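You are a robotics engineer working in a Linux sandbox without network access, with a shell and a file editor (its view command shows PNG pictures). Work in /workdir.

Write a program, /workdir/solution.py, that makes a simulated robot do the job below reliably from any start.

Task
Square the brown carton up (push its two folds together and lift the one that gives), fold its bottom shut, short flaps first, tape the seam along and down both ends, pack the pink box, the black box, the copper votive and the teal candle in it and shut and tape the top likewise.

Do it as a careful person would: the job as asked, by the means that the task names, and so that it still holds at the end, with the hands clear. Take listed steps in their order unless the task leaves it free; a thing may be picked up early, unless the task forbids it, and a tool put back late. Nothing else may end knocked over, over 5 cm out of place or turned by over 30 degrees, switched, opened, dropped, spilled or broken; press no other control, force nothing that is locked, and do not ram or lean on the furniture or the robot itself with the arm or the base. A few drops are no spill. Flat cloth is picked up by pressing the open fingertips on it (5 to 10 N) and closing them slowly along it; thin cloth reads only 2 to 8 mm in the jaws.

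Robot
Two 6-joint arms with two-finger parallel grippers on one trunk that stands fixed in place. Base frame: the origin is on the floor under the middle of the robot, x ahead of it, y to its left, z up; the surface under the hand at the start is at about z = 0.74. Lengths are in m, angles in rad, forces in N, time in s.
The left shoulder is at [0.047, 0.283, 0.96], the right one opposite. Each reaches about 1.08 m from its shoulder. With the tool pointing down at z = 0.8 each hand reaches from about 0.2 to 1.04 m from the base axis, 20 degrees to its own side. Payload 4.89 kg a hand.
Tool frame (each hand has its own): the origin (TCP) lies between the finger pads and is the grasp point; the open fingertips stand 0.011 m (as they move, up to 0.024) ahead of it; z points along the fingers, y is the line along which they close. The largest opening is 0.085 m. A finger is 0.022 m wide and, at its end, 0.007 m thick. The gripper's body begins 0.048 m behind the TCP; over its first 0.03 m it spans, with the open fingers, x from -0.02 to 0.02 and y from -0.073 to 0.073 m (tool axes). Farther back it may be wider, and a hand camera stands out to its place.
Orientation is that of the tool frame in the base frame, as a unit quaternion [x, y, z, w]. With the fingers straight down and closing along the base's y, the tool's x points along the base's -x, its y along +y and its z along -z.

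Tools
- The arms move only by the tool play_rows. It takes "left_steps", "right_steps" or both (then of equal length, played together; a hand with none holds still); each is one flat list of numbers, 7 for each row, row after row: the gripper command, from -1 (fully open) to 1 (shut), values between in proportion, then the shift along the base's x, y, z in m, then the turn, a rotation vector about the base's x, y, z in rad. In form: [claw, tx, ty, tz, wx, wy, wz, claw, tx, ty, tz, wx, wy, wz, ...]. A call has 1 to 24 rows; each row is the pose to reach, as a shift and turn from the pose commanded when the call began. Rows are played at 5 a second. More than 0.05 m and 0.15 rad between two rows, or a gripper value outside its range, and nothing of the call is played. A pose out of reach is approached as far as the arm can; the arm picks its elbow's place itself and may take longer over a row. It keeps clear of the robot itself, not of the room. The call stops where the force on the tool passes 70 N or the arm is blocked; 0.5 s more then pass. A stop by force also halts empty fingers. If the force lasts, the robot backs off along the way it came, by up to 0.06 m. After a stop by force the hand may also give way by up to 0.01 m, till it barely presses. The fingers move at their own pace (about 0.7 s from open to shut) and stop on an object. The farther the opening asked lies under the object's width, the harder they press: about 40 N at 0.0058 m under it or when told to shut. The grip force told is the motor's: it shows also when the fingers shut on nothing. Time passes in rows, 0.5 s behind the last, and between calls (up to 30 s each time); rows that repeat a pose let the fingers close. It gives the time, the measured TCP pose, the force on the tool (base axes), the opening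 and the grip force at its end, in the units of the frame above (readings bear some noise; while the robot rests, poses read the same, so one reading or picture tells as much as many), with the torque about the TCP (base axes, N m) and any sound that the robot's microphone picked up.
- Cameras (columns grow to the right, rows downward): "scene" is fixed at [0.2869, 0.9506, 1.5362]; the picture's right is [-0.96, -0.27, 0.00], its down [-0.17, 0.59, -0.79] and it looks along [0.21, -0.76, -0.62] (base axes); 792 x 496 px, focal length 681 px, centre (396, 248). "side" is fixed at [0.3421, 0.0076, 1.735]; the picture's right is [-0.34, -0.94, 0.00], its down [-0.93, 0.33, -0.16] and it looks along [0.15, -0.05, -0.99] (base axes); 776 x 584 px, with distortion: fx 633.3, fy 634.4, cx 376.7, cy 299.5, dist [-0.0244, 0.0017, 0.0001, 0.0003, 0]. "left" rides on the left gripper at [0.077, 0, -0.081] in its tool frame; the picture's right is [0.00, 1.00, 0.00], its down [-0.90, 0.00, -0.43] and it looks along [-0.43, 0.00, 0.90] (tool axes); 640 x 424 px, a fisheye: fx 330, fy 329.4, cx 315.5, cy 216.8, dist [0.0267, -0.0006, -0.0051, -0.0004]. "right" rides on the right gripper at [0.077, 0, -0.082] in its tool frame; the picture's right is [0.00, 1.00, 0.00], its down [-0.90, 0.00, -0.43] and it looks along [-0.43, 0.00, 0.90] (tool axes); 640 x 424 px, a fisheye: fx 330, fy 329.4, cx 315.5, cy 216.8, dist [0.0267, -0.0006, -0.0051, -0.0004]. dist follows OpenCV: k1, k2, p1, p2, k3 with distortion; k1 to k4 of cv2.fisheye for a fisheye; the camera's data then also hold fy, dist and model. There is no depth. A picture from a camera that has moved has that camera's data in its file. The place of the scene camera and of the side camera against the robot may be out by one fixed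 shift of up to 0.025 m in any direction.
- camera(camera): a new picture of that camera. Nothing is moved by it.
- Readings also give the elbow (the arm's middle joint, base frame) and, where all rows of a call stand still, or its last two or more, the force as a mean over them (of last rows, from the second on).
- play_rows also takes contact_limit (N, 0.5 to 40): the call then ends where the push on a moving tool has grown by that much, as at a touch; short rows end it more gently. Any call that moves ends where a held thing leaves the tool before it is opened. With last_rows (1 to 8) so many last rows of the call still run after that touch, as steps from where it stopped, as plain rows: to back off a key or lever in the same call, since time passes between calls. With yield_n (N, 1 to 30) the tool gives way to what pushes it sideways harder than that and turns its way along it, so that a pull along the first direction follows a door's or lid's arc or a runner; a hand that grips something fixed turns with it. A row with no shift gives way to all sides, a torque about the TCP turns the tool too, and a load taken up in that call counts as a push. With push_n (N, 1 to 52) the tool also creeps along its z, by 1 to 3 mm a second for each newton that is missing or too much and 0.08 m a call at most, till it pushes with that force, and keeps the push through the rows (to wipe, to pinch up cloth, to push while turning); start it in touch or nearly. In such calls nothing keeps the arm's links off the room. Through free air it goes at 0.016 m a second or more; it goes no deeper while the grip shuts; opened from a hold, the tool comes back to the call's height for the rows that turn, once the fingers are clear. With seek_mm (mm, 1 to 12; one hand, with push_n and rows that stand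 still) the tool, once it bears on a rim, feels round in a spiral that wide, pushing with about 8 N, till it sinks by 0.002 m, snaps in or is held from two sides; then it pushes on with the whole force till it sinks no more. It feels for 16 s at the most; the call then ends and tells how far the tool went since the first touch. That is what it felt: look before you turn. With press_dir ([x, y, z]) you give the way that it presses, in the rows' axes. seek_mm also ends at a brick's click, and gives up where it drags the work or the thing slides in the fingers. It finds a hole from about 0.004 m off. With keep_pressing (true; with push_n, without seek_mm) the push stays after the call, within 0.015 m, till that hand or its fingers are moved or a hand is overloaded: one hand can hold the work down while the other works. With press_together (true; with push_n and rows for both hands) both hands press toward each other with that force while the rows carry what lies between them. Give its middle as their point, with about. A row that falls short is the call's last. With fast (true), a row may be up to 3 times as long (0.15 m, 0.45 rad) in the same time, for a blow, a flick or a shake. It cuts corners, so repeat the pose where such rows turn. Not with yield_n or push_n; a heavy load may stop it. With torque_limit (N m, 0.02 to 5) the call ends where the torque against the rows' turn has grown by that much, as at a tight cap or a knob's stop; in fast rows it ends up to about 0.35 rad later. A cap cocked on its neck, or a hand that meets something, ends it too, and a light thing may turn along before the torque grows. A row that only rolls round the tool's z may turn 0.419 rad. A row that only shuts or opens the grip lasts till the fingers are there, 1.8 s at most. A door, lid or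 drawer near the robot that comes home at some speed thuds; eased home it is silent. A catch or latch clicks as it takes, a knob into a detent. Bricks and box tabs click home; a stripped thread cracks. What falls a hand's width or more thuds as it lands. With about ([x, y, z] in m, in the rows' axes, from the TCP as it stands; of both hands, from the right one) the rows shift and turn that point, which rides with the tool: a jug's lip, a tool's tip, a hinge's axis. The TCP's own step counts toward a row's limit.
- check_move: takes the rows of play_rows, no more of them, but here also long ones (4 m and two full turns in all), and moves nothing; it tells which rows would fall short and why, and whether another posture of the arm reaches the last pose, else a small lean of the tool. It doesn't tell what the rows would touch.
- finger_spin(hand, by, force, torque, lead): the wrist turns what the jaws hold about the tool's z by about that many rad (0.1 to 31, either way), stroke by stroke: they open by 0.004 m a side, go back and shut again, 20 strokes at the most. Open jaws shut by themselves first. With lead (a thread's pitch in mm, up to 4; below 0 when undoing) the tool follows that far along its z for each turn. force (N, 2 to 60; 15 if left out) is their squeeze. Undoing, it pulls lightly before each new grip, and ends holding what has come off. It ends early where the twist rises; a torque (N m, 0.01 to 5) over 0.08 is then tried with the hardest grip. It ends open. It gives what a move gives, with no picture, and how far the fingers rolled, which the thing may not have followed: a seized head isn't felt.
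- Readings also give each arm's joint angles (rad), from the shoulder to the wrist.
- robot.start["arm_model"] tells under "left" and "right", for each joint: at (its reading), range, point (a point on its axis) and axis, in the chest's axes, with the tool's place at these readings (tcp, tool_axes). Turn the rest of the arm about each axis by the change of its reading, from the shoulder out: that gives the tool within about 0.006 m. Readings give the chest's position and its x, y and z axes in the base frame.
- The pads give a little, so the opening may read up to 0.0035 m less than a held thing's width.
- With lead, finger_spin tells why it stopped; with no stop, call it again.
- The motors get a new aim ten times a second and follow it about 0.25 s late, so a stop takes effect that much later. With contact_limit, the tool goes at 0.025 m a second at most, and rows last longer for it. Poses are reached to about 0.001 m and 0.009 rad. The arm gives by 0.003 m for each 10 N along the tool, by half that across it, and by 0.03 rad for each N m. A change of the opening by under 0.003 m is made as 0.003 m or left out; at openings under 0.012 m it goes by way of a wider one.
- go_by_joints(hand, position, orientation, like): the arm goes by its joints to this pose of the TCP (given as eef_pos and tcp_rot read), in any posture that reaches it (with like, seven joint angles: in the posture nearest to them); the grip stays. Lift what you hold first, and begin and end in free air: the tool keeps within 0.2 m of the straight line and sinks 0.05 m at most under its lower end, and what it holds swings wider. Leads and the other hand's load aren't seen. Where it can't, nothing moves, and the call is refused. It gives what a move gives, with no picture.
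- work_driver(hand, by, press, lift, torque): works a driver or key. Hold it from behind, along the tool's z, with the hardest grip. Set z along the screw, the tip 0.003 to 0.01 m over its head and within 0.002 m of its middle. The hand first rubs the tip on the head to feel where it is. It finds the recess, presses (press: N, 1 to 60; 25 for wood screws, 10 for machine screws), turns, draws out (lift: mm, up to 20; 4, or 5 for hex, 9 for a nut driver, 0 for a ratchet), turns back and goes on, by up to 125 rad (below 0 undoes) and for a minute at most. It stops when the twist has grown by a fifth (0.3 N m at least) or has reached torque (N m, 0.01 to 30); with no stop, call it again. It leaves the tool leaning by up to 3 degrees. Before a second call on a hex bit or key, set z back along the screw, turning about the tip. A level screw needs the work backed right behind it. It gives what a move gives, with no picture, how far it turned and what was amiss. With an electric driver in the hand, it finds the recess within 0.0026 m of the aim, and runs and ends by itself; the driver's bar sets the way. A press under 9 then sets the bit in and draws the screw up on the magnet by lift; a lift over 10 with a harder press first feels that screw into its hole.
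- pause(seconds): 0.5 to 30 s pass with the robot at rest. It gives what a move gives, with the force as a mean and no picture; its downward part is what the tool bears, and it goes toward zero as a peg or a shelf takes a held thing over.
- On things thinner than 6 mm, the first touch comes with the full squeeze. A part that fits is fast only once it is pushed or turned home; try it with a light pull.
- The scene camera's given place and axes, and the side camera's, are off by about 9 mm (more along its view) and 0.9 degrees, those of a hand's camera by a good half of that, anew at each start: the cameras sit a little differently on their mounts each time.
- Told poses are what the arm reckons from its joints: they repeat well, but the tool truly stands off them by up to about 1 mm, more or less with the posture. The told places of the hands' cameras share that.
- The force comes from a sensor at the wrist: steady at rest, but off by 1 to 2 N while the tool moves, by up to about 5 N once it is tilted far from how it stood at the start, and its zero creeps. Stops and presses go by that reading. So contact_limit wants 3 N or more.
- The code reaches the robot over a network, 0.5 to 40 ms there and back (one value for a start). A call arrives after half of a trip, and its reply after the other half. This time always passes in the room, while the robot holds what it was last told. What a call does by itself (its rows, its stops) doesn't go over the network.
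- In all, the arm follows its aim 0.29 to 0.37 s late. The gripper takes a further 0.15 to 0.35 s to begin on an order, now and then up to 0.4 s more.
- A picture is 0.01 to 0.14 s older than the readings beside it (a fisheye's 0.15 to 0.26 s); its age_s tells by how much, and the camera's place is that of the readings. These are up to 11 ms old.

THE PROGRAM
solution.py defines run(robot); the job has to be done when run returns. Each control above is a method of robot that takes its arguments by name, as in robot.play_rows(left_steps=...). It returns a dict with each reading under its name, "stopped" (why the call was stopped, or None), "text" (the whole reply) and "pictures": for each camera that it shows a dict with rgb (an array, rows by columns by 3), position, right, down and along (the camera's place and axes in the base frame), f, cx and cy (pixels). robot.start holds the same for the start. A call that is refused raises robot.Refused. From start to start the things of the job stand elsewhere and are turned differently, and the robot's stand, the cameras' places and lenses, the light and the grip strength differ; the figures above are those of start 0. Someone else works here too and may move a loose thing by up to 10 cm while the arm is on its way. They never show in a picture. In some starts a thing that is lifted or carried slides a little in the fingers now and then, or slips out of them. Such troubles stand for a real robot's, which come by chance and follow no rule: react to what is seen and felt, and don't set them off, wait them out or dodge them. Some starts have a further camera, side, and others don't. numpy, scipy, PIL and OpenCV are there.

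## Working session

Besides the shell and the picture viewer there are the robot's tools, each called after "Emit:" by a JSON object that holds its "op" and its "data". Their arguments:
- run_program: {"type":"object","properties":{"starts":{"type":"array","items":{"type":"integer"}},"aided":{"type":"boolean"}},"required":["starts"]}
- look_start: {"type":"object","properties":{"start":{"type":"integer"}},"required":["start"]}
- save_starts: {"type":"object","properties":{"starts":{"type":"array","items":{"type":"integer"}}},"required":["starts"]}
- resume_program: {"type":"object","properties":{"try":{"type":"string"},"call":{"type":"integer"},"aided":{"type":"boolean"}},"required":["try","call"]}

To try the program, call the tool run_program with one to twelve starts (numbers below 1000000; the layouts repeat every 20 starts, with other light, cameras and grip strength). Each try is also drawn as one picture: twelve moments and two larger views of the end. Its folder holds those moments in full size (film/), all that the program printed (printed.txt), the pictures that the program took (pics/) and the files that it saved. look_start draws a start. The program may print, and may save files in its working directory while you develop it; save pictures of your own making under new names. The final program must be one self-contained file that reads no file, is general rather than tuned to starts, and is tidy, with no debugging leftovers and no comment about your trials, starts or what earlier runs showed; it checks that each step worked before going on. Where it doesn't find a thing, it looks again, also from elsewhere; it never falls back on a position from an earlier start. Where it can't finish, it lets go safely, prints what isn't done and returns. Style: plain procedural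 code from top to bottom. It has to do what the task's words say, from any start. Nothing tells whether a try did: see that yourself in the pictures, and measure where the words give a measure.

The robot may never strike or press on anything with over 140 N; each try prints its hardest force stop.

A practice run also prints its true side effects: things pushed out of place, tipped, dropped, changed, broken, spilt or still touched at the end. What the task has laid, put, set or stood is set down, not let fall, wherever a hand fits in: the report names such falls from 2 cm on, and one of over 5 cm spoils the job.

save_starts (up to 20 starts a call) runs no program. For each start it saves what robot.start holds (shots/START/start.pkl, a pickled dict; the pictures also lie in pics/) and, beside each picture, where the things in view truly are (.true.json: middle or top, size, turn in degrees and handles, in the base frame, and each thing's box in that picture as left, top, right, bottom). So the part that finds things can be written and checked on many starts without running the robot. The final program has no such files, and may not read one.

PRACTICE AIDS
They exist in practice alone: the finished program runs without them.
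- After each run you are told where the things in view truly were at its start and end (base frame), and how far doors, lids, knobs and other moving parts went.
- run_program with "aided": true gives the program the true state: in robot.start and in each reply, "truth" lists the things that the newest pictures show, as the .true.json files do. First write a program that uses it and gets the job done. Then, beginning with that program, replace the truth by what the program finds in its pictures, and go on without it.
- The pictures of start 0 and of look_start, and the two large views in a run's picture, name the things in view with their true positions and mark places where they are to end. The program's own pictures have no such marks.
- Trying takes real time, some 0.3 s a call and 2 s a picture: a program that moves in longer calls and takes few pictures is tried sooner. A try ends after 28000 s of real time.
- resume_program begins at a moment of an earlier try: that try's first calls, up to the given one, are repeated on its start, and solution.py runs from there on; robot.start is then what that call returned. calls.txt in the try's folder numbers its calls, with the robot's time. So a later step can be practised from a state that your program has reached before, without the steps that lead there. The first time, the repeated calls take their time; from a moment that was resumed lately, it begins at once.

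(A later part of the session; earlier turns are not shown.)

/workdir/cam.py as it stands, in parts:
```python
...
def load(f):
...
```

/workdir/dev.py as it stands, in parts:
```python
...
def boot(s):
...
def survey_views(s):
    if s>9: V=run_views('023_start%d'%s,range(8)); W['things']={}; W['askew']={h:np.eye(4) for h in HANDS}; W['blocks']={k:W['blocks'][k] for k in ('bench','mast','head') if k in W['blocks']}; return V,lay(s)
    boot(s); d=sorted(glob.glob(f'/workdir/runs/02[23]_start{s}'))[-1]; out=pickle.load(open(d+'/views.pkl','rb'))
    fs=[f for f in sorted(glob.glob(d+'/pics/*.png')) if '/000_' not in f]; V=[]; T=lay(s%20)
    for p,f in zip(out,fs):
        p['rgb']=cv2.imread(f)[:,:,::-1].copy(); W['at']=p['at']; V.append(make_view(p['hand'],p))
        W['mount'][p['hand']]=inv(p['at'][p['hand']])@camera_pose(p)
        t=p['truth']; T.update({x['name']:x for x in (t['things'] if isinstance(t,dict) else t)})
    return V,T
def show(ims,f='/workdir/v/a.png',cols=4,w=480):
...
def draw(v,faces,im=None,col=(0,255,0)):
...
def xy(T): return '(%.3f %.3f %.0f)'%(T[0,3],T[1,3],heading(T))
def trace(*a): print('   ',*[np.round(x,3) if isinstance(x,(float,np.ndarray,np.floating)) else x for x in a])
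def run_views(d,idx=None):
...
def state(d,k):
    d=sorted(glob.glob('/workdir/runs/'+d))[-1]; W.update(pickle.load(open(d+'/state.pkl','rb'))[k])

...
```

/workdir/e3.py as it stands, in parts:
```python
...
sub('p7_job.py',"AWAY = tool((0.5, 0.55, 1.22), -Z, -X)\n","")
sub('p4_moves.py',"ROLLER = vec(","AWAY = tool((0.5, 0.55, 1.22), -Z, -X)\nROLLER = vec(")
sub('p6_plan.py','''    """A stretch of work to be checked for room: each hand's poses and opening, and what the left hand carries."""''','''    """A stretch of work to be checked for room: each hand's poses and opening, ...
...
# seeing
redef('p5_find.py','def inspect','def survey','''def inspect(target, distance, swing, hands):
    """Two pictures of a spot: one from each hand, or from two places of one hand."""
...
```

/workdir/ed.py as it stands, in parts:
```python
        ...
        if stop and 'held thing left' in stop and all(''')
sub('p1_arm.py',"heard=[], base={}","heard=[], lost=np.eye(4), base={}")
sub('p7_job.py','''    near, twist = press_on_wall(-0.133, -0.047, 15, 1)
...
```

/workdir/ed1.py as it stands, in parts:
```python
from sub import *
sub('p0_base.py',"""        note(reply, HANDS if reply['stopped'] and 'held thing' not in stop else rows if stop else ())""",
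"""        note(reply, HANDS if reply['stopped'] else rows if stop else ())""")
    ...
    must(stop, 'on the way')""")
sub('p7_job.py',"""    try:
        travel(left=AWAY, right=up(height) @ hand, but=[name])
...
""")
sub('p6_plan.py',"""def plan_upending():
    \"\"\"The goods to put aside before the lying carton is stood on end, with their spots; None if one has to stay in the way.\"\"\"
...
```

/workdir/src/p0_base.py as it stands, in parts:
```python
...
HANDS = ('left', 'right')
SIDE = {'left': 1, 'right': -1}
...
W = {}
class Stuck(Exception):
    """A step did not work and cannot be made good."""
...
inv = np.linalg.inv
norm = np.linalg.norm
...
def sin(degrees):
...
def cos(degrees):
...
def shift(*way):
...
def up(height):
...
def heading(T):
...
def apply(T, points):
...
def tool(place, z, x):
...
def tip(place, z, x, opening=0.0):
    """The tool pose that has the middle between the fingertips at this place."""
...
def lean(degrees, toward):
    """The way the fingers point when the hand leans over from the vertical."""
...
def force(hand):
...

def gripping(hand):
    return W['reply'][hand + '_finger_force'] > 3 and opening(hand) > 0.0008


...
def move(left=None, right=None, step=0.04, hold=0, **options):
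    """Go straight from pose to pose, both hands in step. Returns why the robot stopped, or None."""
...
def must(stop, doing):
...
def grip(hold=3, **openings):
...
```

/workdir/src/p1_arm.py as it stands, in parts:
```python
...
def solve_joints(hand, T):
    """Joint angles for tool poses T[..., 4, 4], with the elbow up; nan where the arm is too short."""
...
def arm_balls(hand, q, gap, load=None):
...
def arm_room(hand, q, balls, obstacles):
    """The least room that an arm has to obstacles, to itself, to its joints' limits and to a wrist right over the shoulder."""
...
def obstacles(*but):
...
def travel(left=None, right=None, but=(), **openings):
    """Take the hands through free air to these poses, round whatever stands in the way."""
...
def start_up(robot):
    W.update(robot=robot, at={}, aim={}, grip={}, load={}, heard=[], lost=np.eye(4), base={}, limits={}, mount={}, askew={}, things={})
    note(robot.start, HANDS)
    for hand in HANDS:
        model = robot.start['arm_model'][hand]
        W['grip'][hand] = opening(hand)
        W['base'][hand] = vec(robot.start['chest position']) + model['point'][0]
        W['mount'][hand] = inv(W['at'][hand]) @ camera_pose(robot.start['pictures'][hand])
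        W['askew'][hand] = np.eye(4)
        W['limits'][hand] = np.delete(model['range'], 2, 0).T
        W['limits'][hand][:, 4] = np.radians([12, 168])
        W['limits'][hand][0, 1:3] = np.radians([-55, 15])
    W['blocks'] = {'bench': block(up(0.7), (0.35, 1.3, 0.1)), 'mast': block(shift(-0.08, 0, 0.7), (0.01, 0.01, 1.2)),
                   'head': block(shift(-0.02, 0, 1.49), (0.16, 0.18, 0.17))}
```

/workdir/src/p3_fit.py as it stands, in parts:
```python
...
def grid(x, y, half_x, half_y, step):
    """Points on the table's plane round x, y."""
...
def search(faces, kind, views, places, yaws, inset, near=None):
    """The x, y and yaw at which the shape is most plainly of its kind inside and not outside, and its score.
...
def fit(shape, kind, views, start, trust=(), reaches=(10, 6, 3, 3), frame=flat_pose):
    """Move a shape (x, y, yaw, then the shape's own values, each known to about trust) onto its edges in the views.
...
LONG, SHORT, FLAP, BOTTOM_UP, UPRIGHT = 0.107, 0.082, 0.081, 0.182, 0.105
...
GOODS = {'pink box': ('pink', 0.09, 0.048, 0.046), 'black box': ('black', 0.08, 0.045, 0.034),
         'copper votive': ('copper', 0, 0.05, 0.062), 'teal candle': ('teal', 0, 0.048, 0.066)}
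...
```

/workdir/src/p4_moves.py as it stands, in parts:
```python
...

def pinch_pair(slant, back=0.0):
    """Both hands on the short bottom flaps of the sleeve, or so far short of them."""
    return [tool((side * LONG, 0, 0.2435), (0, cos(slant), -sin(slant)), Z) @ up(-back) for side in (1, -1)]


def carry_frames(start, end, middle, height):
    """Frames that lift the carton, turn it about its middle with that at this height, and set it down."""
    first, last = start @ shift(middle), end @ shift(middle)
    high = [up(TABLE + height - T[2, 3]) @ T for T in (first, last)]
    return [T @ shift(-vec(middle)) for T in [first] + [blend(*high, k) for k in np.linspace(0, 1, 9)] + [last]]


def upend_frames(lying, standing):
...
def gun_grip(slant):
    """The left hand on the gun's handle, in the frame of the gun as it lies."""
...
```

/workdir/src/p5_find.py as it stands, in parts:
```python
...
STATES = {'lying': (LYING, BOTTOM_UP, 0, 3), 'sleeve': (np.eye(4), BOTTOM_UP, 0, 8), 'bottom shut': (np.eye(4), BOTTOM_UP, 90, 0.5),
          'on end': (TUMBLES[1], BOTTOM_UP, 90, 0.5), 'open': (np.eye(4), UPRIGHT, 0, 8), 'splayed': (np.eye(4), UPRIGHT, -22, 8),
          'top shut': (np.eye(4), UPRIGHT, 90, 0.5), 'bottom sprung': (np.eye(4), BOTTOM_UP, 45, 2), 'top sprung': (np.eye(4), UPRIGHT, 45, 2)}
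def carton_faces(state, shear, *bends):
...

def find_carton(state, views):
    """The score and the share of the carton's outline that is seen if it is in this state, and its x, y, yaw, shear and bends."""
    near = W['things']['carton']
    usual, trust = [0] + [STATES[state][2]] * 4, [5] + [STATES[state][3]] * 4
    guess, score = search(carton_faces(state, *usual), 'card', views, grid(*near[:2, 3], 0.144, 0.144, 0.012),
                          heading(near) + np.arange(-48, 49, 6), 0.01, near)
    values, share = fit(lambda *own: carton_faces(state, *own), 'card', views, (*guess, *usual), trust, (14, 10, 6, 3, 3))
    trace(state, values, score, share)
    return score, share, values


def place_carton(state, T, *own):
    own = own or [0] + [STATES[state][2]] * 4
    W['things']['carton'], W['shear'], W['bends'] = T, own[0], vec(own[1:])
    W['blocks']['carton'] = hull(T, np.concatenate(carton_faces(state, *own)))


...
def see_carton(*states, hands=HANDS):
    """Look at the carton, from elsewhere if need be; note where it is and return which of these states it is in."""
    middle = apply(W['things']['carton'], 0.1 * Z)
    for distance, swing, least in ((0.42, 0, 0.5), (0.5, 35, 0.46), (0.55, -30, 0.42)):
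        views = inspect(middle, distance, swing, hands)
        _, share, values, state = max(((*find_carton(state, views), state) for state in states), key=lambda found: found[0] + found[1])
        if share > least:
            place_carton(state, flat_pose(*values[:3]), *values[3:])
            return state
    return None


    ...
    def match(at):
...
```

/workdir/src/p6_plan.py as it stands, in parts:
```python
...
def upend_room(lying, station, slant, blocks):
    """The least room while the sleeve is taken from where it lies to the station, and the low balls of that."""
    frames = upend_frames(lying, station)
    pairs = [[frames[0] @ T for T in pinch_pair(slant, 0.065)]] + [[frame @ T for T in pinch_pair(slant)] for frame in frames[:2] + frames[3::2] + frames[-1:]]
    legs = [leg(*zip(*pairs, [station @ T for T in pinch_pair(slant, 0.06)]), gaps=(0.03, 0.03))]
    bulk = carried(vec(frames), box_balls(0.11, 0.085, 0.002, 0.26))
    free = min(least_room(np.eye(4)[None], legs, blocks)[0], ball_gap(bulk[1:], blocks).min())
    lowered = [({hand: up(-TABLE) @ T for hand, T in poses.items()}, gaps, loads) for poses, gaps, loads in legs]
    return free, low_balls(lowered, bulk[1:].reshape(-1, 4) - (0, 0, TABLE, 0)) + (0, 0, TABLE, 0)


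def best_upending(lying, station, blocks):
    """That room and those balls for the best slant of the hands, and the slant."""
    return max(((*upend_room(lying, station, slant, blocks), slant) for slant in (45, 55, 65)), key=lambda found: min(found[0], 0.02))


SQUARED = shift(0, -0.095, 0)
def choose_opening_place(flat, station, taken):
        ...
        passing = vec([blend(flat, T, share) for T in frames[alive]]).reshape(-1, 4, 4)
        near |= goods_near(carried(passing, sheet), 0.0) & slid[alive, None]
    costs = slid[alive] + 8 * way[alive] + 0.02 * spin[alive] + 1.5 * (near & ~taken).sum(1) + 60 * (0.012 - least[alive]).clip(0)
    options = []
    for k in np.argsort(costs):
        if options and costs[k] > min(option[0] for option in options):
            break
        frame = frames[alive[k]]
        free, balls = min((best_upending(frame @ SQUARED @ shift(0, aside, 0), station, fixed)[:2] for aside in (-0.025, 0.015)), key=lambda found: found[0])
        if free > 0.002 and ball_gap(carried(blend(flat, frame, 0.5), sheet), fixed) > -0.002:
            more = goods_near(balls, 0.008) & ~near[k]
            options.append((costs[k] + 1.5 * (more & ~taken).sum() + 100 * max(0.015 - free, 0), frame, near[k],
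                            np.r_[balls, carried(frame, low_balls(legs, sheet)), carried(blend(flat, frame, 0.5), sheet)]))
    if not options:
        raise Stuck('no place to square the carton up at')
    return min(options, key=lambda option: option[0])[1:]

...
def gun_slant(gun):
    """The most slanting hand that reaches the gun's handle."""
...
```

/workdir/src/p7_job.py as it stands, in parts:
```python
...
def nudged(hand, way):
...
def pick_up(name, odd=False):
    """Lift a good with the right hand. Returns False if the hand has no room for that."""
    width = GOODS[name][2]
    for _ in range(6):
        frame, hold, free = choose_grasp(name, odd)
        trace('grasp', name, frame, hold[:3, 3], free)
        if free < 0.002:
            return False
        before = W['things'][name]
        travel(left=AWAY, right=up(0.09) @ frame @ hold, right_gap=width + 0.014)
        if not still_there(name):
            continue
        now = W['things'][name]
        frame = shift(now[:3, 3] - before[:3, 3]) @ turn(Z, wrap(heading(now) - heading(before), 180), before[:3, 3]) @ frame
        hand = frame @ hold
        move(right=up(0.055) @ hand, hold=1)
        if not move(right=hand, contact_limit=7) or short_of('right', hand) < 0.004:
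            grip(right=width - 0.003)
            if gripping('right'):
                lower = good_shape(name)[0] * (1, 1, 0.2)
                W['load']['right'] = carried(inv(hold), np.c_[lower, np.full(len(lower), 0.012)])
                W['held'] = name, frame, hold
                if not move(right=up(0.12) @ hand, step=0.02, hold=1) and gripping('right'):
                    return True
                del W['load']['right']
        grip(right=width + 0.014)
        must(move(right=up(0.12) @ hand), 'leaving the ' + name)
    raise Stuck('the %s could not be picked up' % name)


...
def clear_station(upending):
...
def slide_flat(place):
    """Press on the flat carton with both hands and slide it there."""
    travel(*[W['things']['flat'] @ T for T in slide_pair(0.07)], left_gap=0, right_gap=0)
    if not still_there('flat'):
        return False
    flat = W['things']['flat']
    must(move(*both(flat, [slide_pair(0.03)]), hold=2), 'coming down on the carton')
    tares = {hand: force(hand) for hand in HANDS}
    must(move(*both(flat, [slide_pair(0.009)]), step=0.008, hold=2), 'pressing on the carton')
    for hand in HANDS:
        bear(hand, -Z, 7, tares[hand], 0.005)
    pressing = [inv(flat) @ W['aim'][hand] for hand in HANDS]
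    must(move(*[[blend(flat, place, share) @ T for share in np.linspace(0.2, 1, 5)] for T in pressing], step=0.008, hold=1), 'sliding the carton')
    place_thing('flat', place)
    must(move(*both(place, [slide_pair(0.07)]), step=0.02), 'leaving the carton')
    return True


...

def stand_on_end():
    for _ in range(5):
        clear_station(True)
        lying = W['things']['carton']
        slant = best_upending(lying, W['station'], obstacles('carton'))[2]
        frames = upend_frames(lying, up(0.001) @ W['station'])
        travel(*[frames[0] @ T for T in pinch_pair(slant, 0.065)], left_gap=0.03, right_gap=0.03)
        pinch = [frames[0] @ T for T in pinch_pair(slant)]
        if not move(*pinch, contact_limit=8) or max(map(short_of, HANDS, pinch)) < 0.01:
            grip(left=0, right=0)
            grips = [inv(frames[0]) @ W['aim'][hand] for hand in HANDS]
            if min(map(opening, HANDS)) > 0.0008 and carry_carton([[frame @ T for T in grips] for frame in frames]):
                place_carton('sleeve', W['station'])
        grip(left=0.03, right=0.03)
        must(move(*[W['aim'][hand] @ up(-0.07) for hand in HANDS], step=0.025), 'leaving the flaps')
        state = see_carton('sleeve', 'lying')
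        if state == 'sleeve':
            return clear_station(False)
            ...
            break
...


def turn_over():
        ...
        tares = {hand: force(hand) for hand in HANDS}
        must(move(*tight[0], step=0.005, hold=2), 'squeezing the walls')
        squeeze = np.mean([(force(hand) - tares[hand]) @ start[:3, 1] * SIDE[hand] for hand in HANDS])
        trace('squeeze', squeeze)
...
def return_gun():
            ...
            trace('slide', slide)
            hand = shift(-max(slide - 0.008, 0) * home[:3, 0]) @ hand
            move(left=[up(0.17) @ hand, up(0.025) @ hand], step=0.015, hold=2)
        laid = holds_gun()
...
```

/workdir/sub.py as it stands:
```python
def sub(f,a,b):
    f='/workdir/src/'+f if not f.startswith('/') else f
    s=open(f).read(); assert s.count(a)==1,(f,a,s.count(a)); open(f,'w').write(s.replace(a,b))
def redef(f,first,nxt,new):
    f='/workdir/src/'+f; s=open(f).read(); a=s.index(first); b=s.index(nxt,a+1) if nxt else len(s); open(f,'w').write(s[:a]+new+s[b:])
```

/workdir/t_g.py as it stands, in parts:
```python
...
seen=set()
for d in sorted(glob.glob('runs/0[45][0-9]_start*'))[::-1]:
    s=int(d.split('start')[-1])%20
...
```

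```bash
cd /workdir && grep -c "meet the robot" runs/0[45]*/log.txt | grep -v ":0"; cat > t_b.py <<'E'
exec(open('dev.py').read())
def rep(h,T,gap=0.03):
    q=solve_joints(h,T); b=arm_balls(h,q,gap)
    D=norm(b[:,None,:3]-b[None,:,:3],axis=-1)-b[:,None,3]-b[None,:,3]
    a=D[:7,16:]; i,j=np.unravel_index(a.argmin(),a.shape); c=D[7:17,21:]; k,l=np.unravel_index(c.argmin(),c.shape)
    base=W['base'][h]; db=norm(b[16:,:3]-base,axis=1)-b[16:,3]
    print(h,T[:3,3],'q',np.degrees(q).round(),'upper %d-%d %.3f fore %d-%d %.3f base %d %.3f'%(i,j+16,a.min(),k+7,l+21,c.min(),db.argmin()+16,db.min()),'room %.3f'%arm_room(h,q,b,obstacles('carton','gun',*GOODS)))
for d,k,h in (('055_start115',15,'left'),('055_start116',17,'right')):
    P=pickle.load(open('runs/'+d+'/views.pkl','rb')); state(d,2); p=P[k]
    for hh in HANDS: rep(hh,p['at'][hh])
    lying=P[k]['things']['carton']; W['blocks']=P[k]['blocks']; W['things']=P[k]['things']
    for s in (45,55,65): print('  slant',s,upend_room(lying,W['station'],s,obstacles('carton'))[0])
    slant = best_upending(lying, W['station'], obstacles('carton'))[2]
    for hh,T in zip(HANDS,pinch_pair(slant,0.065)): rep(hh,upend_frames(lying, up(0.001) @ W['station'])[0]@T)
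E
python3 t_b.py; grep -B3 -A3 "meet the robot" runs/055_start131/log.txt | cut -c1-330; ls runs/055_start116/film
```

```text
runs/041_start104/log.txt:1
runs/055_start115/log.txt:4
runs/055_start116/log.txt:4
runs/055_start131/log.txt:1
left [0.3221 0.1669 0.8716] q [ 43.  34. 160. 242. 122.  27.] upper 0-18 0.004 fore 14-21 0.045 base 16 0.102 room 0.004
right [ 0.3118 -0.0424  0.8608] q [ 62.  29. 140. 200. 137.  51.] upper 2-18 0.118 fore 16-45 0.044 base 16 0.236 room 0.029
  slant 45 -0.002585391703341197
  slant 55 0.003453395007592633
  slant 65 -0.02410604420660585
left [0.3202 0.1709 0.861 ] q [ 43.  36. 160. 243. 122.  26.] upper 0-18 0.003 fore 14-21 0.045 base 16 0.102 room 0.003
right [ 0.312  -0.0429  0.861 ] q [ 62.  29. 140. 201. 137.  50.] upper 2-18 0.118 fore 16-45 0.044 base 16 0.235 room 0.028
left [0.2532 0.0374 0.8752] q [ 69.  23. 144. 198. 137.  53.] upper 1-18 0.095 fore 15-22 0.046 base 16 0.211 room 0.036
right [ 0.2171 -0.1387  0.9336] q [ 72.  18. 160. 219. 144.  58.] upper 0-18 -0.003 fore 16-45 0.032 base 16 0.102 room -0.003
  slant 45 -0.021087703547823605
  slant 55 -0.018357719659491956
  slant 65 -0.05566658482835585
left [0.2424 0.0378 0.861 ] q [ 71.  27. 144. 200. 139.  54.] upper 1-18 0.096 fore 16-36 0.042 base 16 0.212 room 0.028
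right [ 0.2279 -0.1757  0.861 ] q [ 65.  25. 162. 214. 140.  57.] upper 0-18 -0.018 fore 16-45 0.040 base 16 0.088 room -0.018
 448.5   pic 36 left TRUE [0.436, 0.059, 0.871] -175.0 90 bbf=90 btf=0 bw=92 fbf=90 lbf=89 lw=87 rbf=89 rtf=0 rw=87
 448.5 slide 0.032
 452.2    . l[388, 518, 794] F[0.7, -0.9, -2.2] o22g22 r[425, -106, 944] F[-2.7, -0.2, 22.1] o0 
 453.5    . l[388, 518, 778] F[-0.6, -0.6, -1.1] o22g21 r[425, -106, 944] F[-2.4, -0.8, 22.1] o0 left hand out of reach, approached as far as the arm can: row 1 (row 1: the arm would meet the robot's body; short by 0.01 m and 0.0 rad)
 455.4    . l[388, 518, 778] F[0.3, -0.6, 0.0] o61 r[425, -106, 944] F[-2.3, -0.5, 22.2] o0 
 457.7    . l[379, 516, 876] F[0.0, -0.8, -0.6] o61 r[425, -106, 944] F[-2.7, -0.7, 22.1] o0 
 461.4    . l[380, 84, 1127] F[0.4, -0.1, -0.4] o61 r[425, -106, 944] F[-2.1, -0.8, 21.9] o0 
00_0s.png
01_13s.png
02_43s.png
03_51s.png
04_65s.png
05_77s.png
06_88s.png
07_104s.png
08_118s.png
09_127s.png
10_139s.png
11_144s.png
```

```bash
cd /workdir && cat > t_v.py <<'E'
exec(open('dev.py').read())
ims=[cv2.imread('runs/055_start116/film/'+f)[:,:,::-1] for f in ('07_104s.png','08_118s.png')]
V=run_views('055_start116',[13,14]); state('055_start116',2); T=W['things']['carton']
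for v in V: ims.append(draw(v,[apply(T,f) for f in carton_faces('lying',W['shear'],*W['bends'])]))
show(ims,cols=2,w=640)
print(xy(W['station']))
E
python3 t_v.py; grep -n "" runs/055_start116/calls.txt | sed -n 44,52p | cut -c1-100
```

```text
(0.420 0.000 16)
44:44 104.1 s camera
45:45 104.2 s camera
46:46 111.5 s play_rows
47:47 115.7 s play_rows
48:48 117.8 s play_rows
49:49 119.8 s play_rows
50:50 121.1 s play_rows
51:51 126.9 s play_rows
52:52 126.9 s camera
```

View /workdir/v/a.png

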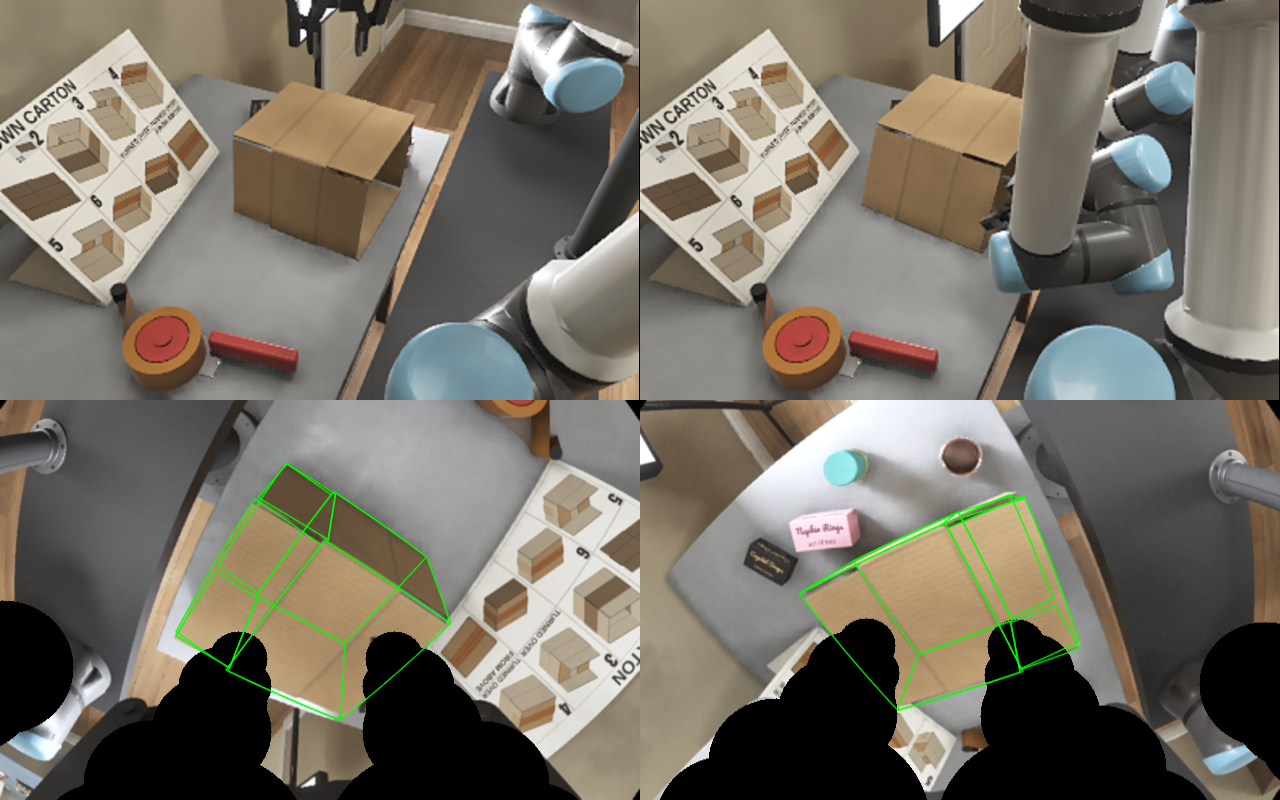

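```bash
cd /workdir && python3 - <<'E'
from sub import *
sub('p1_arm.py',"        W['limits'][hand][0, 1:3] = np.radians([-55, 15])\n","        W['limits'][hand][0, 1:3] = np.radians([-55, 15])\n        W['limits'][hand][1, 2] = np.radians(160.5)\n")
E
cat > t_u.py <<'E'
exec(open('dev.py').read())
boot(0); L=W['limits']; print(np.degrees(L['left']).round())
import re
for d in sorted(glob.glob('runs/0[45][0-9]_start*')):
    if not os.path.exists(d+'/state.pkl'): continue
    S=pickle.load(open(d+'/state.pkl','rb'))
    if 2 not in S or 0 not in S or d<'runs/046': continue
    W.update(S[2]); W['limits']=L; lying=W['things']['carton']; off=inv(W['things']['flat']@SQUARED)@lying
    r=[upend_room(lying,W['station'],s,obstacles('carton',*GOODS))[0] for s in (45,55,65)]
    print(d[5:].replace('_start','/'),'%d,%d,%d'%(*(off[:2,3]*1000),heading(off)),'s%d'%W['shear'],'r%d'%(max(r)*1000),end=' | ')
E
python3 t_u.py
```

```text
[[-170.  -55.   15.  -66.   12. -175.]
 [ 170.  112.  160.  273.  168.  175.]]
047/102 -1,-69,2 s6 r27 | 047/103 3,1,0 s10 r29 | 047/104 -1,-18,0 s9 r12 | 047/106 2,6,0 s11 r29 | 047/109 0,-21,0 s9 r37 | 047/110 -1,-71,0 s6 r29 | 049/102 1,-21,0 s8 r30 | 049/103 3,-15,-1 s6 r27 | 049/107 1,-17,0 s5 r28 | 049/108 0,-3,0 s9 r12 | 049/110 2,-14,0 s7 r30 | 049/111 0,23,0 s7 r11 | 049/112 5,-3,0 s8 r33 | Traceback (most recent call last):
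  File "/workdir/t_u.py", line 8, in <module>
    W.update(S[2]); W['limits']=L; lying=W['things']['carton']; off=inv(W['things']['flat']@SQUARED)@lying
                                         ~~~~~~~~~~~^^^^^^^^^^
KeyError: 'carton'
```

```bash
cd /workdir && sed -i "s/if 2 not in S or 0 not in S or d<'runs\/046'/if 2 not in S or 0 not in S or d<'runs\/053' or 'carton' not in S[2]['things']/" t_u.py && python3 t_u.py; echo; sed -n '/===== 1/,/===== 2/p' runs/047_start102/log.txt | tail -14 | cut -c1-200; cat t2.py
```

```text
[[-170.  -55.   15.  -66.   12. -175.]
 [ 170.  112.  160.  273.  168.  175.]]
053/105 0,-17,0 s7 r27 | 053/107 13,-1,2 s8 r27 | 053/108 4,-6,0 s7 r13 | 053/113 -1,-15,-2 s5 r23 | 053/114 0,-14,0 s3 r25 | 053/115 3,-17,-1 s8 r31 | 053/116 4,5,0 s4 r14 | 053/117 2,-22,-1 s7 r28 | 053/118 1,-17,0 s5 r29 | 053/119 4,-15,0 s8 r19 | 054/122 0,-18,0 s5 r30 | 054/123 1,-16,0 s6 r28 | 054/124 -4,6,0 s8 r12 | 054/126 5,3,0 s8 r29 | 054/128 1,7,0 s7 r12 | 054/130 1,-21,0 s7 r31 | 055/108 2,6,0 s7 r10 | 055/114 -3,53,0 s14 r25 | 055/115 2,21,0 s11 r3 | 055/116 0,5,1 s10 r12 | 055/119 1,-20,0 s8 r17 | 055/129 0,-19,-1 s7 r35 | 055/131 5,-5,0 s8 r28 | 055/132 1,-4,0 s7 r33 | 055/133 1,24,0 s7 r18 | 055/140 3,-2,0 s9 r26 | 
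  84.6    . l[458, 348, 764] F[-5.1, 22.1, 0.9] o50 r[553, -34, 768] F[5.5, -24.6, 2.9] o50 
  86.4    . l[459, 344, 763] F[-5.3, 23.3, -0.4] o50 r[554, -33, 801] F[6.0, -23.3, 4.4] o50 
  92.0    . l[493, 206, 761] F[-4.6, 13.4, 13.5] o60g4 r[549, -9, 920] F[-1.3, -4.0, 32.2] o53g10 
  93.6    . l[482, 248, 771] F[-0.6, -0.6, 0.2] o50 r[548, -8, 922] F[0.7, -1.6, 4.8] o50 stopped in row 2 (left hand): the held thing left the tool; the commanded pose is now the measured one
  95.3    . l[465, 318, 907] F[-0.6, -0.9, -0.2] o50 r[549, -8, 922] F[0.4, -1.6, 5.6] o50 
  98.5    . l[465, 317, 907] F[-0.5, -1.1, -0.3] o50 r[529, 77, 877] F[-0.4, -10.1, 23.8] o52g7 
 100.0    . l[465, 318, 906] F[-0.6, -0.9, -0.3] o50 r[536, 43, 900] F[0.7, -0.7, 1.8] o50 stopped in row 6 (right hand): the held thing left the tool; the commanded pose is now the measured one
 102.2    . l[465, 318, 906] F[-1.0, -0.8, -0.4] o50 r[553, -33, 900] F[-0.7, 1.6, 5.6] o50 
 103.2    . l[462, 328, 976] F[-0.3, -0.6, -0.8] o50 r[556, -42, 968] F[0.7, -1.0, 0.6] o50 
 108.3    . l[464, 176, 1129] F[0.2, 0.2, -0.3] o50 r[465, -44, 1128] F[0.7, 0.0, 0.8] o50 
 108.3   pic 12 left TRUE [0.541, 0.007, 0.742] -73.0 0 bbf=0 btf=0 bw=96 fbf=0 ftf=0 lbf=0 ltf=0 lw=83
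 108.3   pic 13 right TRUE [0.541, 0.007, 0.742] -73.0 0 bbf=0 btf=0 bw=96 fbf=0 lbf=0 ltf=0 lw=83 rbf=0 rtf=0 rw=83
 108.3 lying [ 0.543 -0.002 16.436  6.415 -0.204 -6.489  3.542  2.599] 0.408 0.717
 108.3 ===== 2 stand it on end
exec(open('dev.py').read())
for s in map(int,sys.argv[1:]):
    truth_world(s); t=time.time(); o=str(s)
    try:
        P,moves=plan_work(); S=W['station']; k=[np.allclose(x[0],S) and x[1]==W['spread'] for x in stations()].index(True)
        fixed=obstacles('carton',*GOODS)
        r=min(least_room(S[None],l,b)[0] for l,b in((taping_legs(UPRIGHT)+taping_legs(BOTTOM_UP),obstacles('carton','gun',*GOODS)),(closing_legs(UPRIGHT,25)+closing_legs(BOTTOM_UP,0)+packing_legs()+tumble_legs(W['spread']),fixed)))
        o+=' st#%d %s %.0f | slide %s'%(k,xy(S),r*1000,xy(inv(W['things']['flat'])@P))
        for n,F in moves: o+=' %s[%.0f]%s'%(n[:4],choose_grasp(n,True)[2]*1000,xy(F)); place_thing(n,F)
        place_carton('lying',P@SQUARED); o+=' |2'
        for n,F in plan_clearing(True)[0]: o+=' %s[%.0f]%s'%(n[:4],choose_grasp(n,True)[2]*1000,xy(F)); place_thing(n,F)
        place_carton('splayed',S); o+=' then'
        for n in GOODS:
            o+=' %.0f'%(choose_grasp(n)[2]*1000)
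            if choose_grasp(n)[2]<.002: o+='/%.0f'%(choose_grasp(n,True)[2]*1000)
            del W['blocks'][n]
    except Stuck as e: o+=' '+str(e)
    print(o,'%.1fs'%(time.time()-t))
```

```bash
cd /workdir && cat > ed.py <<'E'
from sub import *
redef('p4_moves.py','def pinch_pair','def carry_frames','''def pinch_pair(slant, back=0.0, shear=0):
    """Both hands on the short bottom flaps of the sleeve, or so far short of them."""
    aside = -(0.015 + back * cos(slant)) * np.tan(np.radians(shear))
    return [tool((side * LONG + aside, 0, 0.2435), (0, cos(slant), -sin(slant)), Z) @ up(-back) for side in (1, -1)]


''')
sub('p6_plan.py',"[station @ T for T in pinch_pair(slant, 0.06)]), gaps=(0.03, 0.03))]","[station @ T for T in pinch_pair(slant, 0.06)]), gaps=(0.046, 0.046))]")
sub('p6_plan.py',"for aside in (-0.025, 0.015))","for aside in (-0.025, 0.022))")
sub('p6_plan.py',"for slant in (45, 55, 65))","for slant in (45, 50, 56, 64))")
redef('p7_job.py','def stand_on_end','        pinch = ','''def centre_sleeve():
    """Push the lying sleeve, low on a short wall, back to where it was meant to lie."""
    lying = W['things']['carton']
    off = (inv(lying) @ W['things']['flat'] @ SQUARED)[1, 3]
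    hand = HANDS[int(off > 0)]
    out = SIDE[hand] * lying[:3, 1]
    start = lying @ tip((0, SIDE[hand] * (LONG + 0.035), 0.03), lean(35, SIDE[hand] * Y), -X)
    trace('centre', off)
    travel(**{hand: shift(0.03 * out + 0.06 * Z) @ start, hand + '_gap': 0})
    move(**{hand: start}, contact_limit=8)
    gap = 0.028 - 0.05 * SIDE[hand] * np.tan(np.radians(W['shear']))
    move(**{hand: nudged(hand, -(gap + abs(off)) * out)}, contact_limit=8)
    must(move(**{hand: nudged(hand, 0.05 * out + 0.06 * Z)}), 'leaving the wall')
    place_carton('lying', lying @ shift(0, off, 0))
    if not see_carton('lying'):
        raise Stuck('the squared carton is not to be found')


def stand_on_end():
    for _ in range(5):
        if best_upending(W['things']['carton'], W['station'], obstacles('carton', *GOODS))[0] < 0.002:
            centre_sleeve()
        clear_station(True)
        lying = W['things']['carton']
        slant = best_upending(lying, W['station'], obstacles('carton'))[2]
        frames = upend_frames(lying, up(0.001) @ W['station'])
        travel(*[frames[0] @ T for T in pinch_pair(slant, 0.065, W['shear'])], left_gap=0.046, right_gap=0.046)
''')
sub('p7_job.py',"pinch = [frames[0] @ T for T in pinch_pair(slant)]","pinch = [frames[0] @ T for T in pinch_pair(slant, 0, W['shear'])]")
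redef('p5_find.py','def find_carton','def place_carton','''def find_carton(views, state, shear):
    """The score and the share of the carton's outline that is seen if it is in this state, and its x, y, yaw, shear and bends."""
    near = W['things']['carton']
    usual, trust = [shear] + [STATES[state][2]] * 4, [5] + [STATES[state][3]] * 4
    guess, score = search(carton_faces(state, *usual), 'card', views, grid(*near[:2, 3], 0.144, 0.144, 0.012),
                          heading(near) + np.arange(-48, 49, 6), 0.01, near)
    values, share = fit(lambda *own: carton_faces(state, *own), 'card', views, (*guess, *usual), trust, (14, 10, 6, 3, 3))
    trace(state, values, score, share)
    return score, share, values, state


''')
sub('p5_find.py',"        _, share, values, state = max(((*find_carton(state, views), state) for state in states), key=lambda found: found[0] + found[1])",
"""        fits = [find_carton(views, state, shear) for state in states for shear in ((5, 25) if state == 'lying' else (0,))]
        _, share, values, state = max(fits, key=lambda found: found[0] + found[1])""")
sub('p7_job.py','''            hand = shift(-max(slide - 0.008, 0) * home[:3, 0]) @ hand
''','''            nearer = home @ shift(-max(slide - 0.016, 0), 0, 0)
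            hand = nearer @ gun_grip(gun_slant(nearer))
''')
E
python3 ed.py; cat > t_v.py <<'E'
exec(open('dev.py').read())
for idx in ([13,14],[15,16]):
    V=run_views('055_start116',idx)
    for sh in (5,25): r=find_carton(V,'lying',sh)
    print(V[0]['truth']['brown carton']['centre'])
V=run_views('055_start115',[13,14])
for sh in (5,25): r=find_carton(V,'lying',sh)
E
python3 t_v.py; ./par t2.py | cut -c1-200
```

```text
    lying [ 0.377 -0.019 -4.113 10.203  0.102 -9.723  5.245  9.46 ] 0.53 0.65
    lying [ 0.378 -0.021 -3.983 11.49  -0.777  0.059  7.883  7.002] 0.436 0.696
[0.38, -0.005, 0.742]
    lying [ 0.405 -0.011 -4.575  1.709  2.132 19.57  13.07  21.733] 0.351 0.481
    lying [  0.404  -0.047  -4.451  24.524  -1.5   -13.588  -2.935  18.024] 0.615 0.671
[0.411, -0.009, 0.742]
    lying [ 0.481  0.057 -2.161 11.991 -0.519 -9.174  1.617  4.687] 0.454 0.81
    lying [ 0.482  0.057 -2.042 12.314 -1.132 -0.028  1.339 -3.338] 0.43 0.798
0 st#0 (0.520 0.000 8) 23 | slide (0.000 0.000 0) copp[24](0.705 -0.170 0) |2 then 22 25 28 40 7.7s
1 st#0 (0.520 0.040 8) 23 | slide (0.000 0.000 0) teal[47](0.435 -0.155 -150) pink[42](0.540 -0.155 -60) |2 then 26 34 12 17 10.8s
2 st#0 (0.500 0.060 16) 23 | slide (0.000 0.000 -0) pink[15](0.390 -0.140 -150) blac[8](0.615 -0.110 -120) |2 then 16 29 40 19 11.7s
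3 st#0 (0.540 -0.020 16) 12 | slide (-0.000 0.000 -0) blac[35](0.570 -0.200 -120) teal[34](0.720 -0.185 30) |2 copp[15](0.630 0.205 120) then -19/5 11 20 12 27.2s
4 st#0 (0.440 0.000 16) 11 | slide (0.000 0.000 -32) |2 then 17 33 32 16 5.3s
5 st#0 (0.500 0.020 8) 21 | slide (-0.000 -0.020 8) pink[31](0.660 -0.140 -90) copp[27](0.495 -0.170 -120) blac[7](0.765 -0.110 90) |2 then 26 15 22 33 13.0s
6 st#0 (0.420 -0.020 8) 11 | slide (-0.014 0.042 -0) pink[40](0.300 0.295 0) teal[30](0.600 -0.170 0) copp[24](0.705 -0.050 0) blac[20](0.780 -0.110 90) |2 then 26 16 20 12 16.0s
7 st#0 (0.500 0.060 16) 23 | slide (0.000 0.000 0) teal[23](0.615 -0.230 30) copp[26](0.360 -0.125 180) |2 then 30 35 40 40 11.3s
8 st#0 (0.460 0.040 16) 14 | slide (0.020 -0.020 0) pink[17](0.435 -0.185 -90) |2 then 13 35 13 40 5.7s
9 st#0 (0.460 -0.040 16) 14 | slide (-0.030 -0.026 -0) pink[35](0.450 -0.245 -120) blac[35](0.525 0.175 30) copp[34](0.615 0.220 120) teal[28](0.255 -0.095 150) |2 then 26 16 29 29 14.9s
10 st#0 (0.440 -0.020 0) 9 | slide (0.001 -0.020 24) teal[30](0.675 -0.125 -150) pink[14](0.765 -0.035 120) copp[38](0.630 0.085 0) |2 then 18 14 19 14 15.0s
11 st#0 (0.440 -0.020 0) 11 | slide (0.072 -0.053 8) pink[35](0.615 0.130 0) teal[47](0.645 -0.005 -30) blac[35](0.570 0.235 90) |2 then 14 32 15 15 15.8s
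12 st#0 (0.500 0.020 8) 23 | slide (0.000 0.000 0) pink[21](0.720 -0.095 -30) teal[43](0.840 -0.080 120) copp[25](0.735 0.115 120) |2 then 18 18 20 15 16.2s
13 st#0 (0.500 0.060 16) 23 | slide (0.042 -0.014 8) teal[37](0.645 -0.125 0) |2 then 11 29 40 32 9.1s
14 st#0 (0.540 0.040 8) 15 | slide (0.000 -0.000 -0) blac[15](0.435 -0.170 -150) teal[28](0.450 -0.275 60) |2 then 31 17 40 40 9.5s
15 st#0 (0.480 0.040 16) 17 | slide (0.060 -0.019 8) pink[43](0.585 -0.155 -30) |2 then 39 5 15 36 7.8s
16 st#0 (0.420 -0.020 16) 10 | slide (0.060 -0.002 -8) pink[21](0.315 -0.275 -30) |2 then 24 14 13 31 6.7s
17 st#0 (0.480 0.020 16) 23 | slide (0.000 0.000 -0) copp[37](0.375 -0.170 -150) pink[17](0.615 -0.170 0) |2 then 31 35 16 27 11.6s
18 st#0 (0.480 0.000 8) 23 | slide (0.026 0.011 -0) pink[32](0.480 -0.200 -90) |2 then 15 35 30 39 6.6s
19 st#0 (0.440 0.040 16) 8 | slide (0.024 -0.014 16) copp[24](0.465 -0.185 0) blac[13](0.255 -0.110 -120) teal[30](0.540 -0.155 0) |2 then 35 20 31 29 13.5s
```

```bash
cd /workdir && cat > mv.py <<'E'
import pickle,sys,glob,numpy as np
for d in sorted(glob.glob('runs/'+sys.argv[1]+'*')):
    P=pickle.load(open(d+'/views.pkl','rb')); last={}; o=[]
    for p in P:
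        for n in sys.argv[2:]:
            if n in p['truth']:
                c=np.array(p['truth'][n]['centre'])
                if n in last and np.linalg.norm(c-last[n][0])>0.002: o.append('%s %.0f-%.0fs %s'%(n[:8],last[n][1],p['t'],((c-last[n][0])*1000).round()))
                last[n]=c,p['t']
    if o: print(d[5:],' | '.join(o))
E
python3 mv.py 05[35] 'carton leaflet'; grep -B4 -A3 "^ 823.6" runs/055_start131/log.txt | cut -c1-200; grep "=====" runs/055_start131/log.txt runs/055_start119/log.txt | cut -c1-70
```

```text
055_start119 carton l 406-825s [8. 1. 0.]
055_start131 carton l 863-1099s [5. 1. 0.]
 810.4    . l[500, 550, 1220] F[0.0, -1.0, -0.4] o0 r[702, -118, 852] F[-0.4, 0.0, 0.9] o64 
 813.2    . l[500, 550, 1220] F[-0.2, -1.3, -0.8] o0 r[702, -118, 797] F[-0.4, -0.1, 1.6] o64 
 819.5    . l[500, 550, 1220] F[-0.2, -0.8, -0.6] o0 r[702, -118, 797] F[-0.4, 0.2, 1.6] o49g4 
 821.5    . l[500, 550, 1220] F[-0.5, -1.2, -1.0] o0 r[702, -118, 917] F[0.3, 0.0, 0.3] o49g3 
 823.6    . l[500, 550, 1220] F[0.0, -1.0, -0.7] o0 r[702, -118, 917] F[0.2, 0.3, 1.2] o65 heard: thud
 824.5    . l[500, 550, 1220] F[0.1, -1.3, -0.8] o0 r[702, -118, 917] F[0.3, 0.5, 0.9] o65 
 824.5 grasp copper votive (0.706 -0.118 0.740 | -165.0) [0.004 0.    0.057] 0.019
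 825.7    . l[500, 550, 1220] F[-0.1, -1.1, -0.8] o0 r[702, -118, 887] F[0.3, 0.5, 1.7] o65 
runs/055_start131/log.txt:   0.0 ===== 0 find the things
runs/055_start131/log.txt:  18.2 ===== 1 square the carton up
runs/055_start131/log.txt: 241.0 ===== 2 stand it on end
runs/055_start131/log.txt: 270.9 ===== 3 fold its bottom shut
runs/055_start131/log.txt: 322.3 ===== 4 tape its bottom
runs/055_start131/log.txt: 615.5 ===== 5 turn it upright
runs/055_start131/log.txt: 679.4 ===== 6 spread its top flaps
runs/055_start131/log.txt: 710.6 ===== 7 pack the goods
runs/055_start131/log.txt: 902.5 ===== 8 fold its top shut
runs/055_start131/log.txt: 954.4 ===== 9 tape its top
runs/055_start119/log.txt:   0.0 ===== 0 find the things
runs/055_start119/log.txt:  16.3 ===== 1 square the carton up
runs/055_start119/log.txt: 190.6 ===== 2 stand it on end
runs/055_start119/log.txt: 220.4 ===== 3 fold its bottom shut
runs/055_start119/log.txt: 271.2 ===== 4 tape its bottom
runs/055_start119/log.txt: 406.0 ===== 5 turn it upright
runs/055_start119/log.txt: 451.9 ===== 6 spread its top flaps
runs/055_start119/log.txt: 479.5 ===== 7 pack the goods
runs/055_start119/log.txt: 631.6 ===== 8 fold its top shut
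runs/055_start119/log.txt: 683.6 ===== 9 tape its top
```

```bash
cd /workdir && cat > gf.py <<'E'
import re,glob,sys,collections
out=collections.defaultdict(list)
for d in sorted(glob.glob('runs/'+sys.argv[1]+'*')):
    name=None; mx=0; row=[]
    for l in open(d+'/log.txt'):
        m=re.match(r' *[\d.]+ grasp (\w+)',l)
        if m: name=m.group(1); continue
        m=re.search(r'l\[.*?\] F\[.*?\] o22g(\d+)',l)
        if m: mx=max(mx,int(m.group(1)))
        m=re.search(r' r\[.*?\] F\[.*?\] o(\d+)g(\d+)',l)
        if m and name: row.append('%s%s/%s'%(name[0],m.group(1),m.group(2))); name=None
    print(d[-3:],mx,' '.join(row))
E
python3 gf.py 05[35]; grep -c "thud" runs/0[45]*/log.txt | grep -v ":0" | tr '\n' ' '
```

```text
105 43 p48/8 c49/20 b44/8 p48/8 b44/9 c49/17 t48/21
107 42 t48/20 c49/20 p48/9 b45/8 c50/20 t48/20
108 21 p48/7 p48/6 b44/8 c49/3 t48/5
113 43 t48/20 p48/7 b44/8 c50/20 t48/19
114 37 b45/10 t48/17
115 39 p47/10
116 26 p48/7
117 35 p48/7 c49/17 p48/6 b44/7 c50/17 t48/20
118 39 p48/7 p48/8 b44/8 c50/19 t48/18
119 42 c50/17 b44/7 t48/16 p47/9 p48/8 b44/9 c49/17 t48/17
108 22 p48/8 p48/6 b45/7 c49/4 t48/6
114 37 b45/10 t48/17 p48/9 b44/10 c49/18 t48/17
115 0 p47/10
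116 0 p47/7
119 42 c50/17 b45/7 t48/16 p47/8 p48/8 b44/9 c49/16 t48/16
129 42 p48/8 b44/9 c49/17 t48/19 p48/6 b44/8 c49/20 t48/20
131 22 p48/7 t48/5 b45/6 b45/6 p48/6 b45/6 c49/4 c49/5 t48/6
132 24 p48/7 t48/17 c49/20 p48/5 b45/6 c50/18 t47/18
133 41 t48/19 p47/11 b44/11 c50/20 t48/19 t48/19
140 22 c50/5 p48/5 b45/5 c50/4 t48/5
runs/047_start104/log.txt:1 runs/047_start109/log.txt:1 runs/049_start102/log.txt:1 runs/052_start120/log.txt:4 runs/052_start121/log.txt:4 runs/052_start125/log.txt:4 runs/052_start127/log.txt:4 runs/054_start122/log.txt:1 runs/054_start123/log.txt:1 runs/054_start128/log.txt:2 runs/054_start130/log.txt:2 runs/055_start131/log.txt:2 
```

```bash
cd /workdir && cat > ed.py <<'E'
from sub import *
sub('p0_base.py','''def gripping(hand):
    return W['reply'][hand + '_finger_force'] > 3 and''','''def squeeze(hand):
    return W['reply'][hand + '_finger_force']


def gripping(hand):
    return squeeze(hand) > 2 and''')
sub('p7_job.py','''            grip(right=width - 0.003)
            if gripping('right'):''','''            grip(right=width - 0.003)
            if squeeze('right') < (4.5 if length else 10):
                grip(right=width - 0.006)
            if gripping('right'):''')
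sub('p7_job.py',"    width = GOODS[name][2]\n    for _ in range(6):\n        frame, hold","    _, length, width, _ = GOODS[name]\n    for _ in range(6):\n        frame, hold")
sub('p7_job.py','''        tares = {hand: force(hand) for hand in HANDS}
        must(move(*tight[0], step=0.005, hold=2), 'squeezing the walls')
        squeeze = np.mean([(force(hand) - tares[hand]) @ start[:3, 1] * SIDE[hand] for hand in HANDS])
        trace('squeeze', squeeze)
''','''        must(move(*tight[0], step=0.005, hold=2), 'squeezing the walls')
''')
E
python3 ed.py; grep -n "squeeze\b" src/p[0-9]*.py | cut -c1-140; python3 rect5.py 055_start108 055_start114 055_start119 055_start129 055_start131 055_start132 055_start133 055_start140
```

```text
src/p0_base.py:133:def squeeze(hand):
src/p0_base.py:138:    return squeeze(hand) > 2 and opening(hand) > 0.0008
src/p4_moves.py:37:def squaring_pair(angle, squeeze):
src/p4_moves.py:42:    inward = squeeze * unit(left - right)
src/p6_plan.py:69:    """Where to fold, tape and pack the carton, best first; with the way to squeeze it there and the low balls of that wor
src/p7_job.py:72:            if squeeze('right') < (4.5 if length else 10):
```

View /workdir/v/a.png

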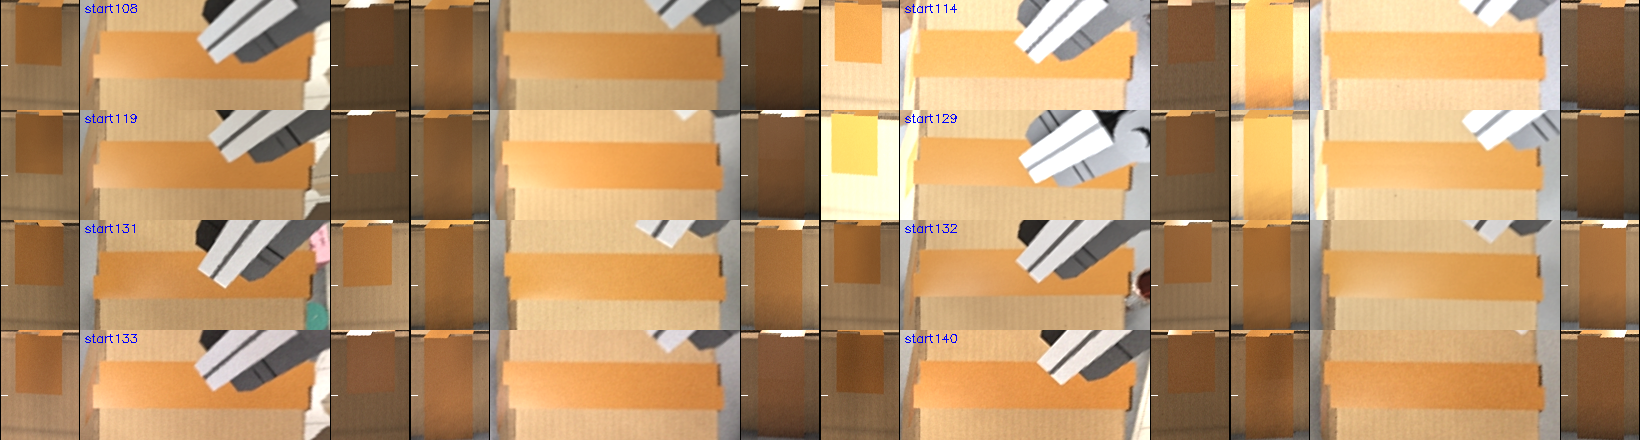

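```bash
cd /workdir && sed -i 's/def squeeze(hand)/def grip_force(hand)/; s/return squeeze(hand) > 2/return grip_force(hand) > 2/' src/p0_base.py && sed -i "s/if squeeze('right')/if grip_force('right')/" src/p7_job.py && cat > mv2.py <<'E'
import pickle,sys,glob,re,numpy as np,os
for d in sorted(glob.glob('runs/0[3-9]*')):
    if not os.path.exists(d+'/views.pkl') or not os.path.exists(d+'/log.txt') or '052' in d or '054' in d: continue
    P=pickle.load(open(d+'/views.pkl','rb')); L=open(d+'/log.txt').read().split('\n'); tr=[]
    for l in L:
        m=re.match(r' *([\d.]+) +\. l\[(.*?)\] .* r\[(.*?)\]',l)
        if m: tr.append((float(m.group(1)),np.array([m.group(2).split(','),m.group(3).split(',')],float)/1000))
    last={}; o=[]
    for p in P:
        if 'truth' not in p or not isinstance(p['truth'],dict) or 't' not in p: continue
        for n in ('pink box','black box','copper votive','teal candle','red tape gun','carton leaflet','brown carton'):
            if n in p['truth']:
                c=np.array(p['truth'][n]['centre'])
                if n in last and np.linalg.norm(c-last[n][0])>0.015:
                    near=min([np.linalg.norm(h-last[n][0],axis=1).min() for t,h in tr if last[n][1]-2<=t<=p['t']] or [9])
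                    if near>(0.22 if 'carton' in n else 0.1): o.append('%s %.0f-%.0fs %s near %.2f'%(n[:8],last[n][1],p['t'],((c-last[n][0])*1000).round(),near))
                last[n]=c,p['t']
    if o: print(d[5:],' | '.join(o)[:260])
E
python3 mv2.py
```

```text
035_start17 pink box 545-683s [189.  69.   0.] near 0.11 | black bo 545-683s [163.  93.   0.] near 0.11 | copper v 545-683s [161.  63.   0.] near 0.11 | teal can 545-683s [188.  99.   0.] near 0.14
043_start102 pink box 565-696s [31. 22. -1.] near 0.25 | brown ca 565-696s [30. 21.  1.] near 0.25
047_start109 pink box 975-1087s [-16.  -4.   0.] near 0.10 | teal can 975-1087s [-16.  -6.   0.] near 0.14
049_start111 black bo 147-161s [25.  6.  0.] near 0.16
053_start105 red tape 287-316s [ 205.  510. -265.] near 0.11
053_start119 pink box 746-753s [-11.  15.   0.] near 0.11 | black bo 746-753s [-20.  22.   0.] near 0.15 | copper v 746-753s [-19.  13.   0.] near 0.10 | pink box 765-772s [-9. 19.  0.] near 0.11 | black bo 765-772s [-13.  23.   0.] near 0.15 | copper v 765-772s [-12.  14.
055_start131 black bo 191-212s [26.  6.  0.] near 0.16
```

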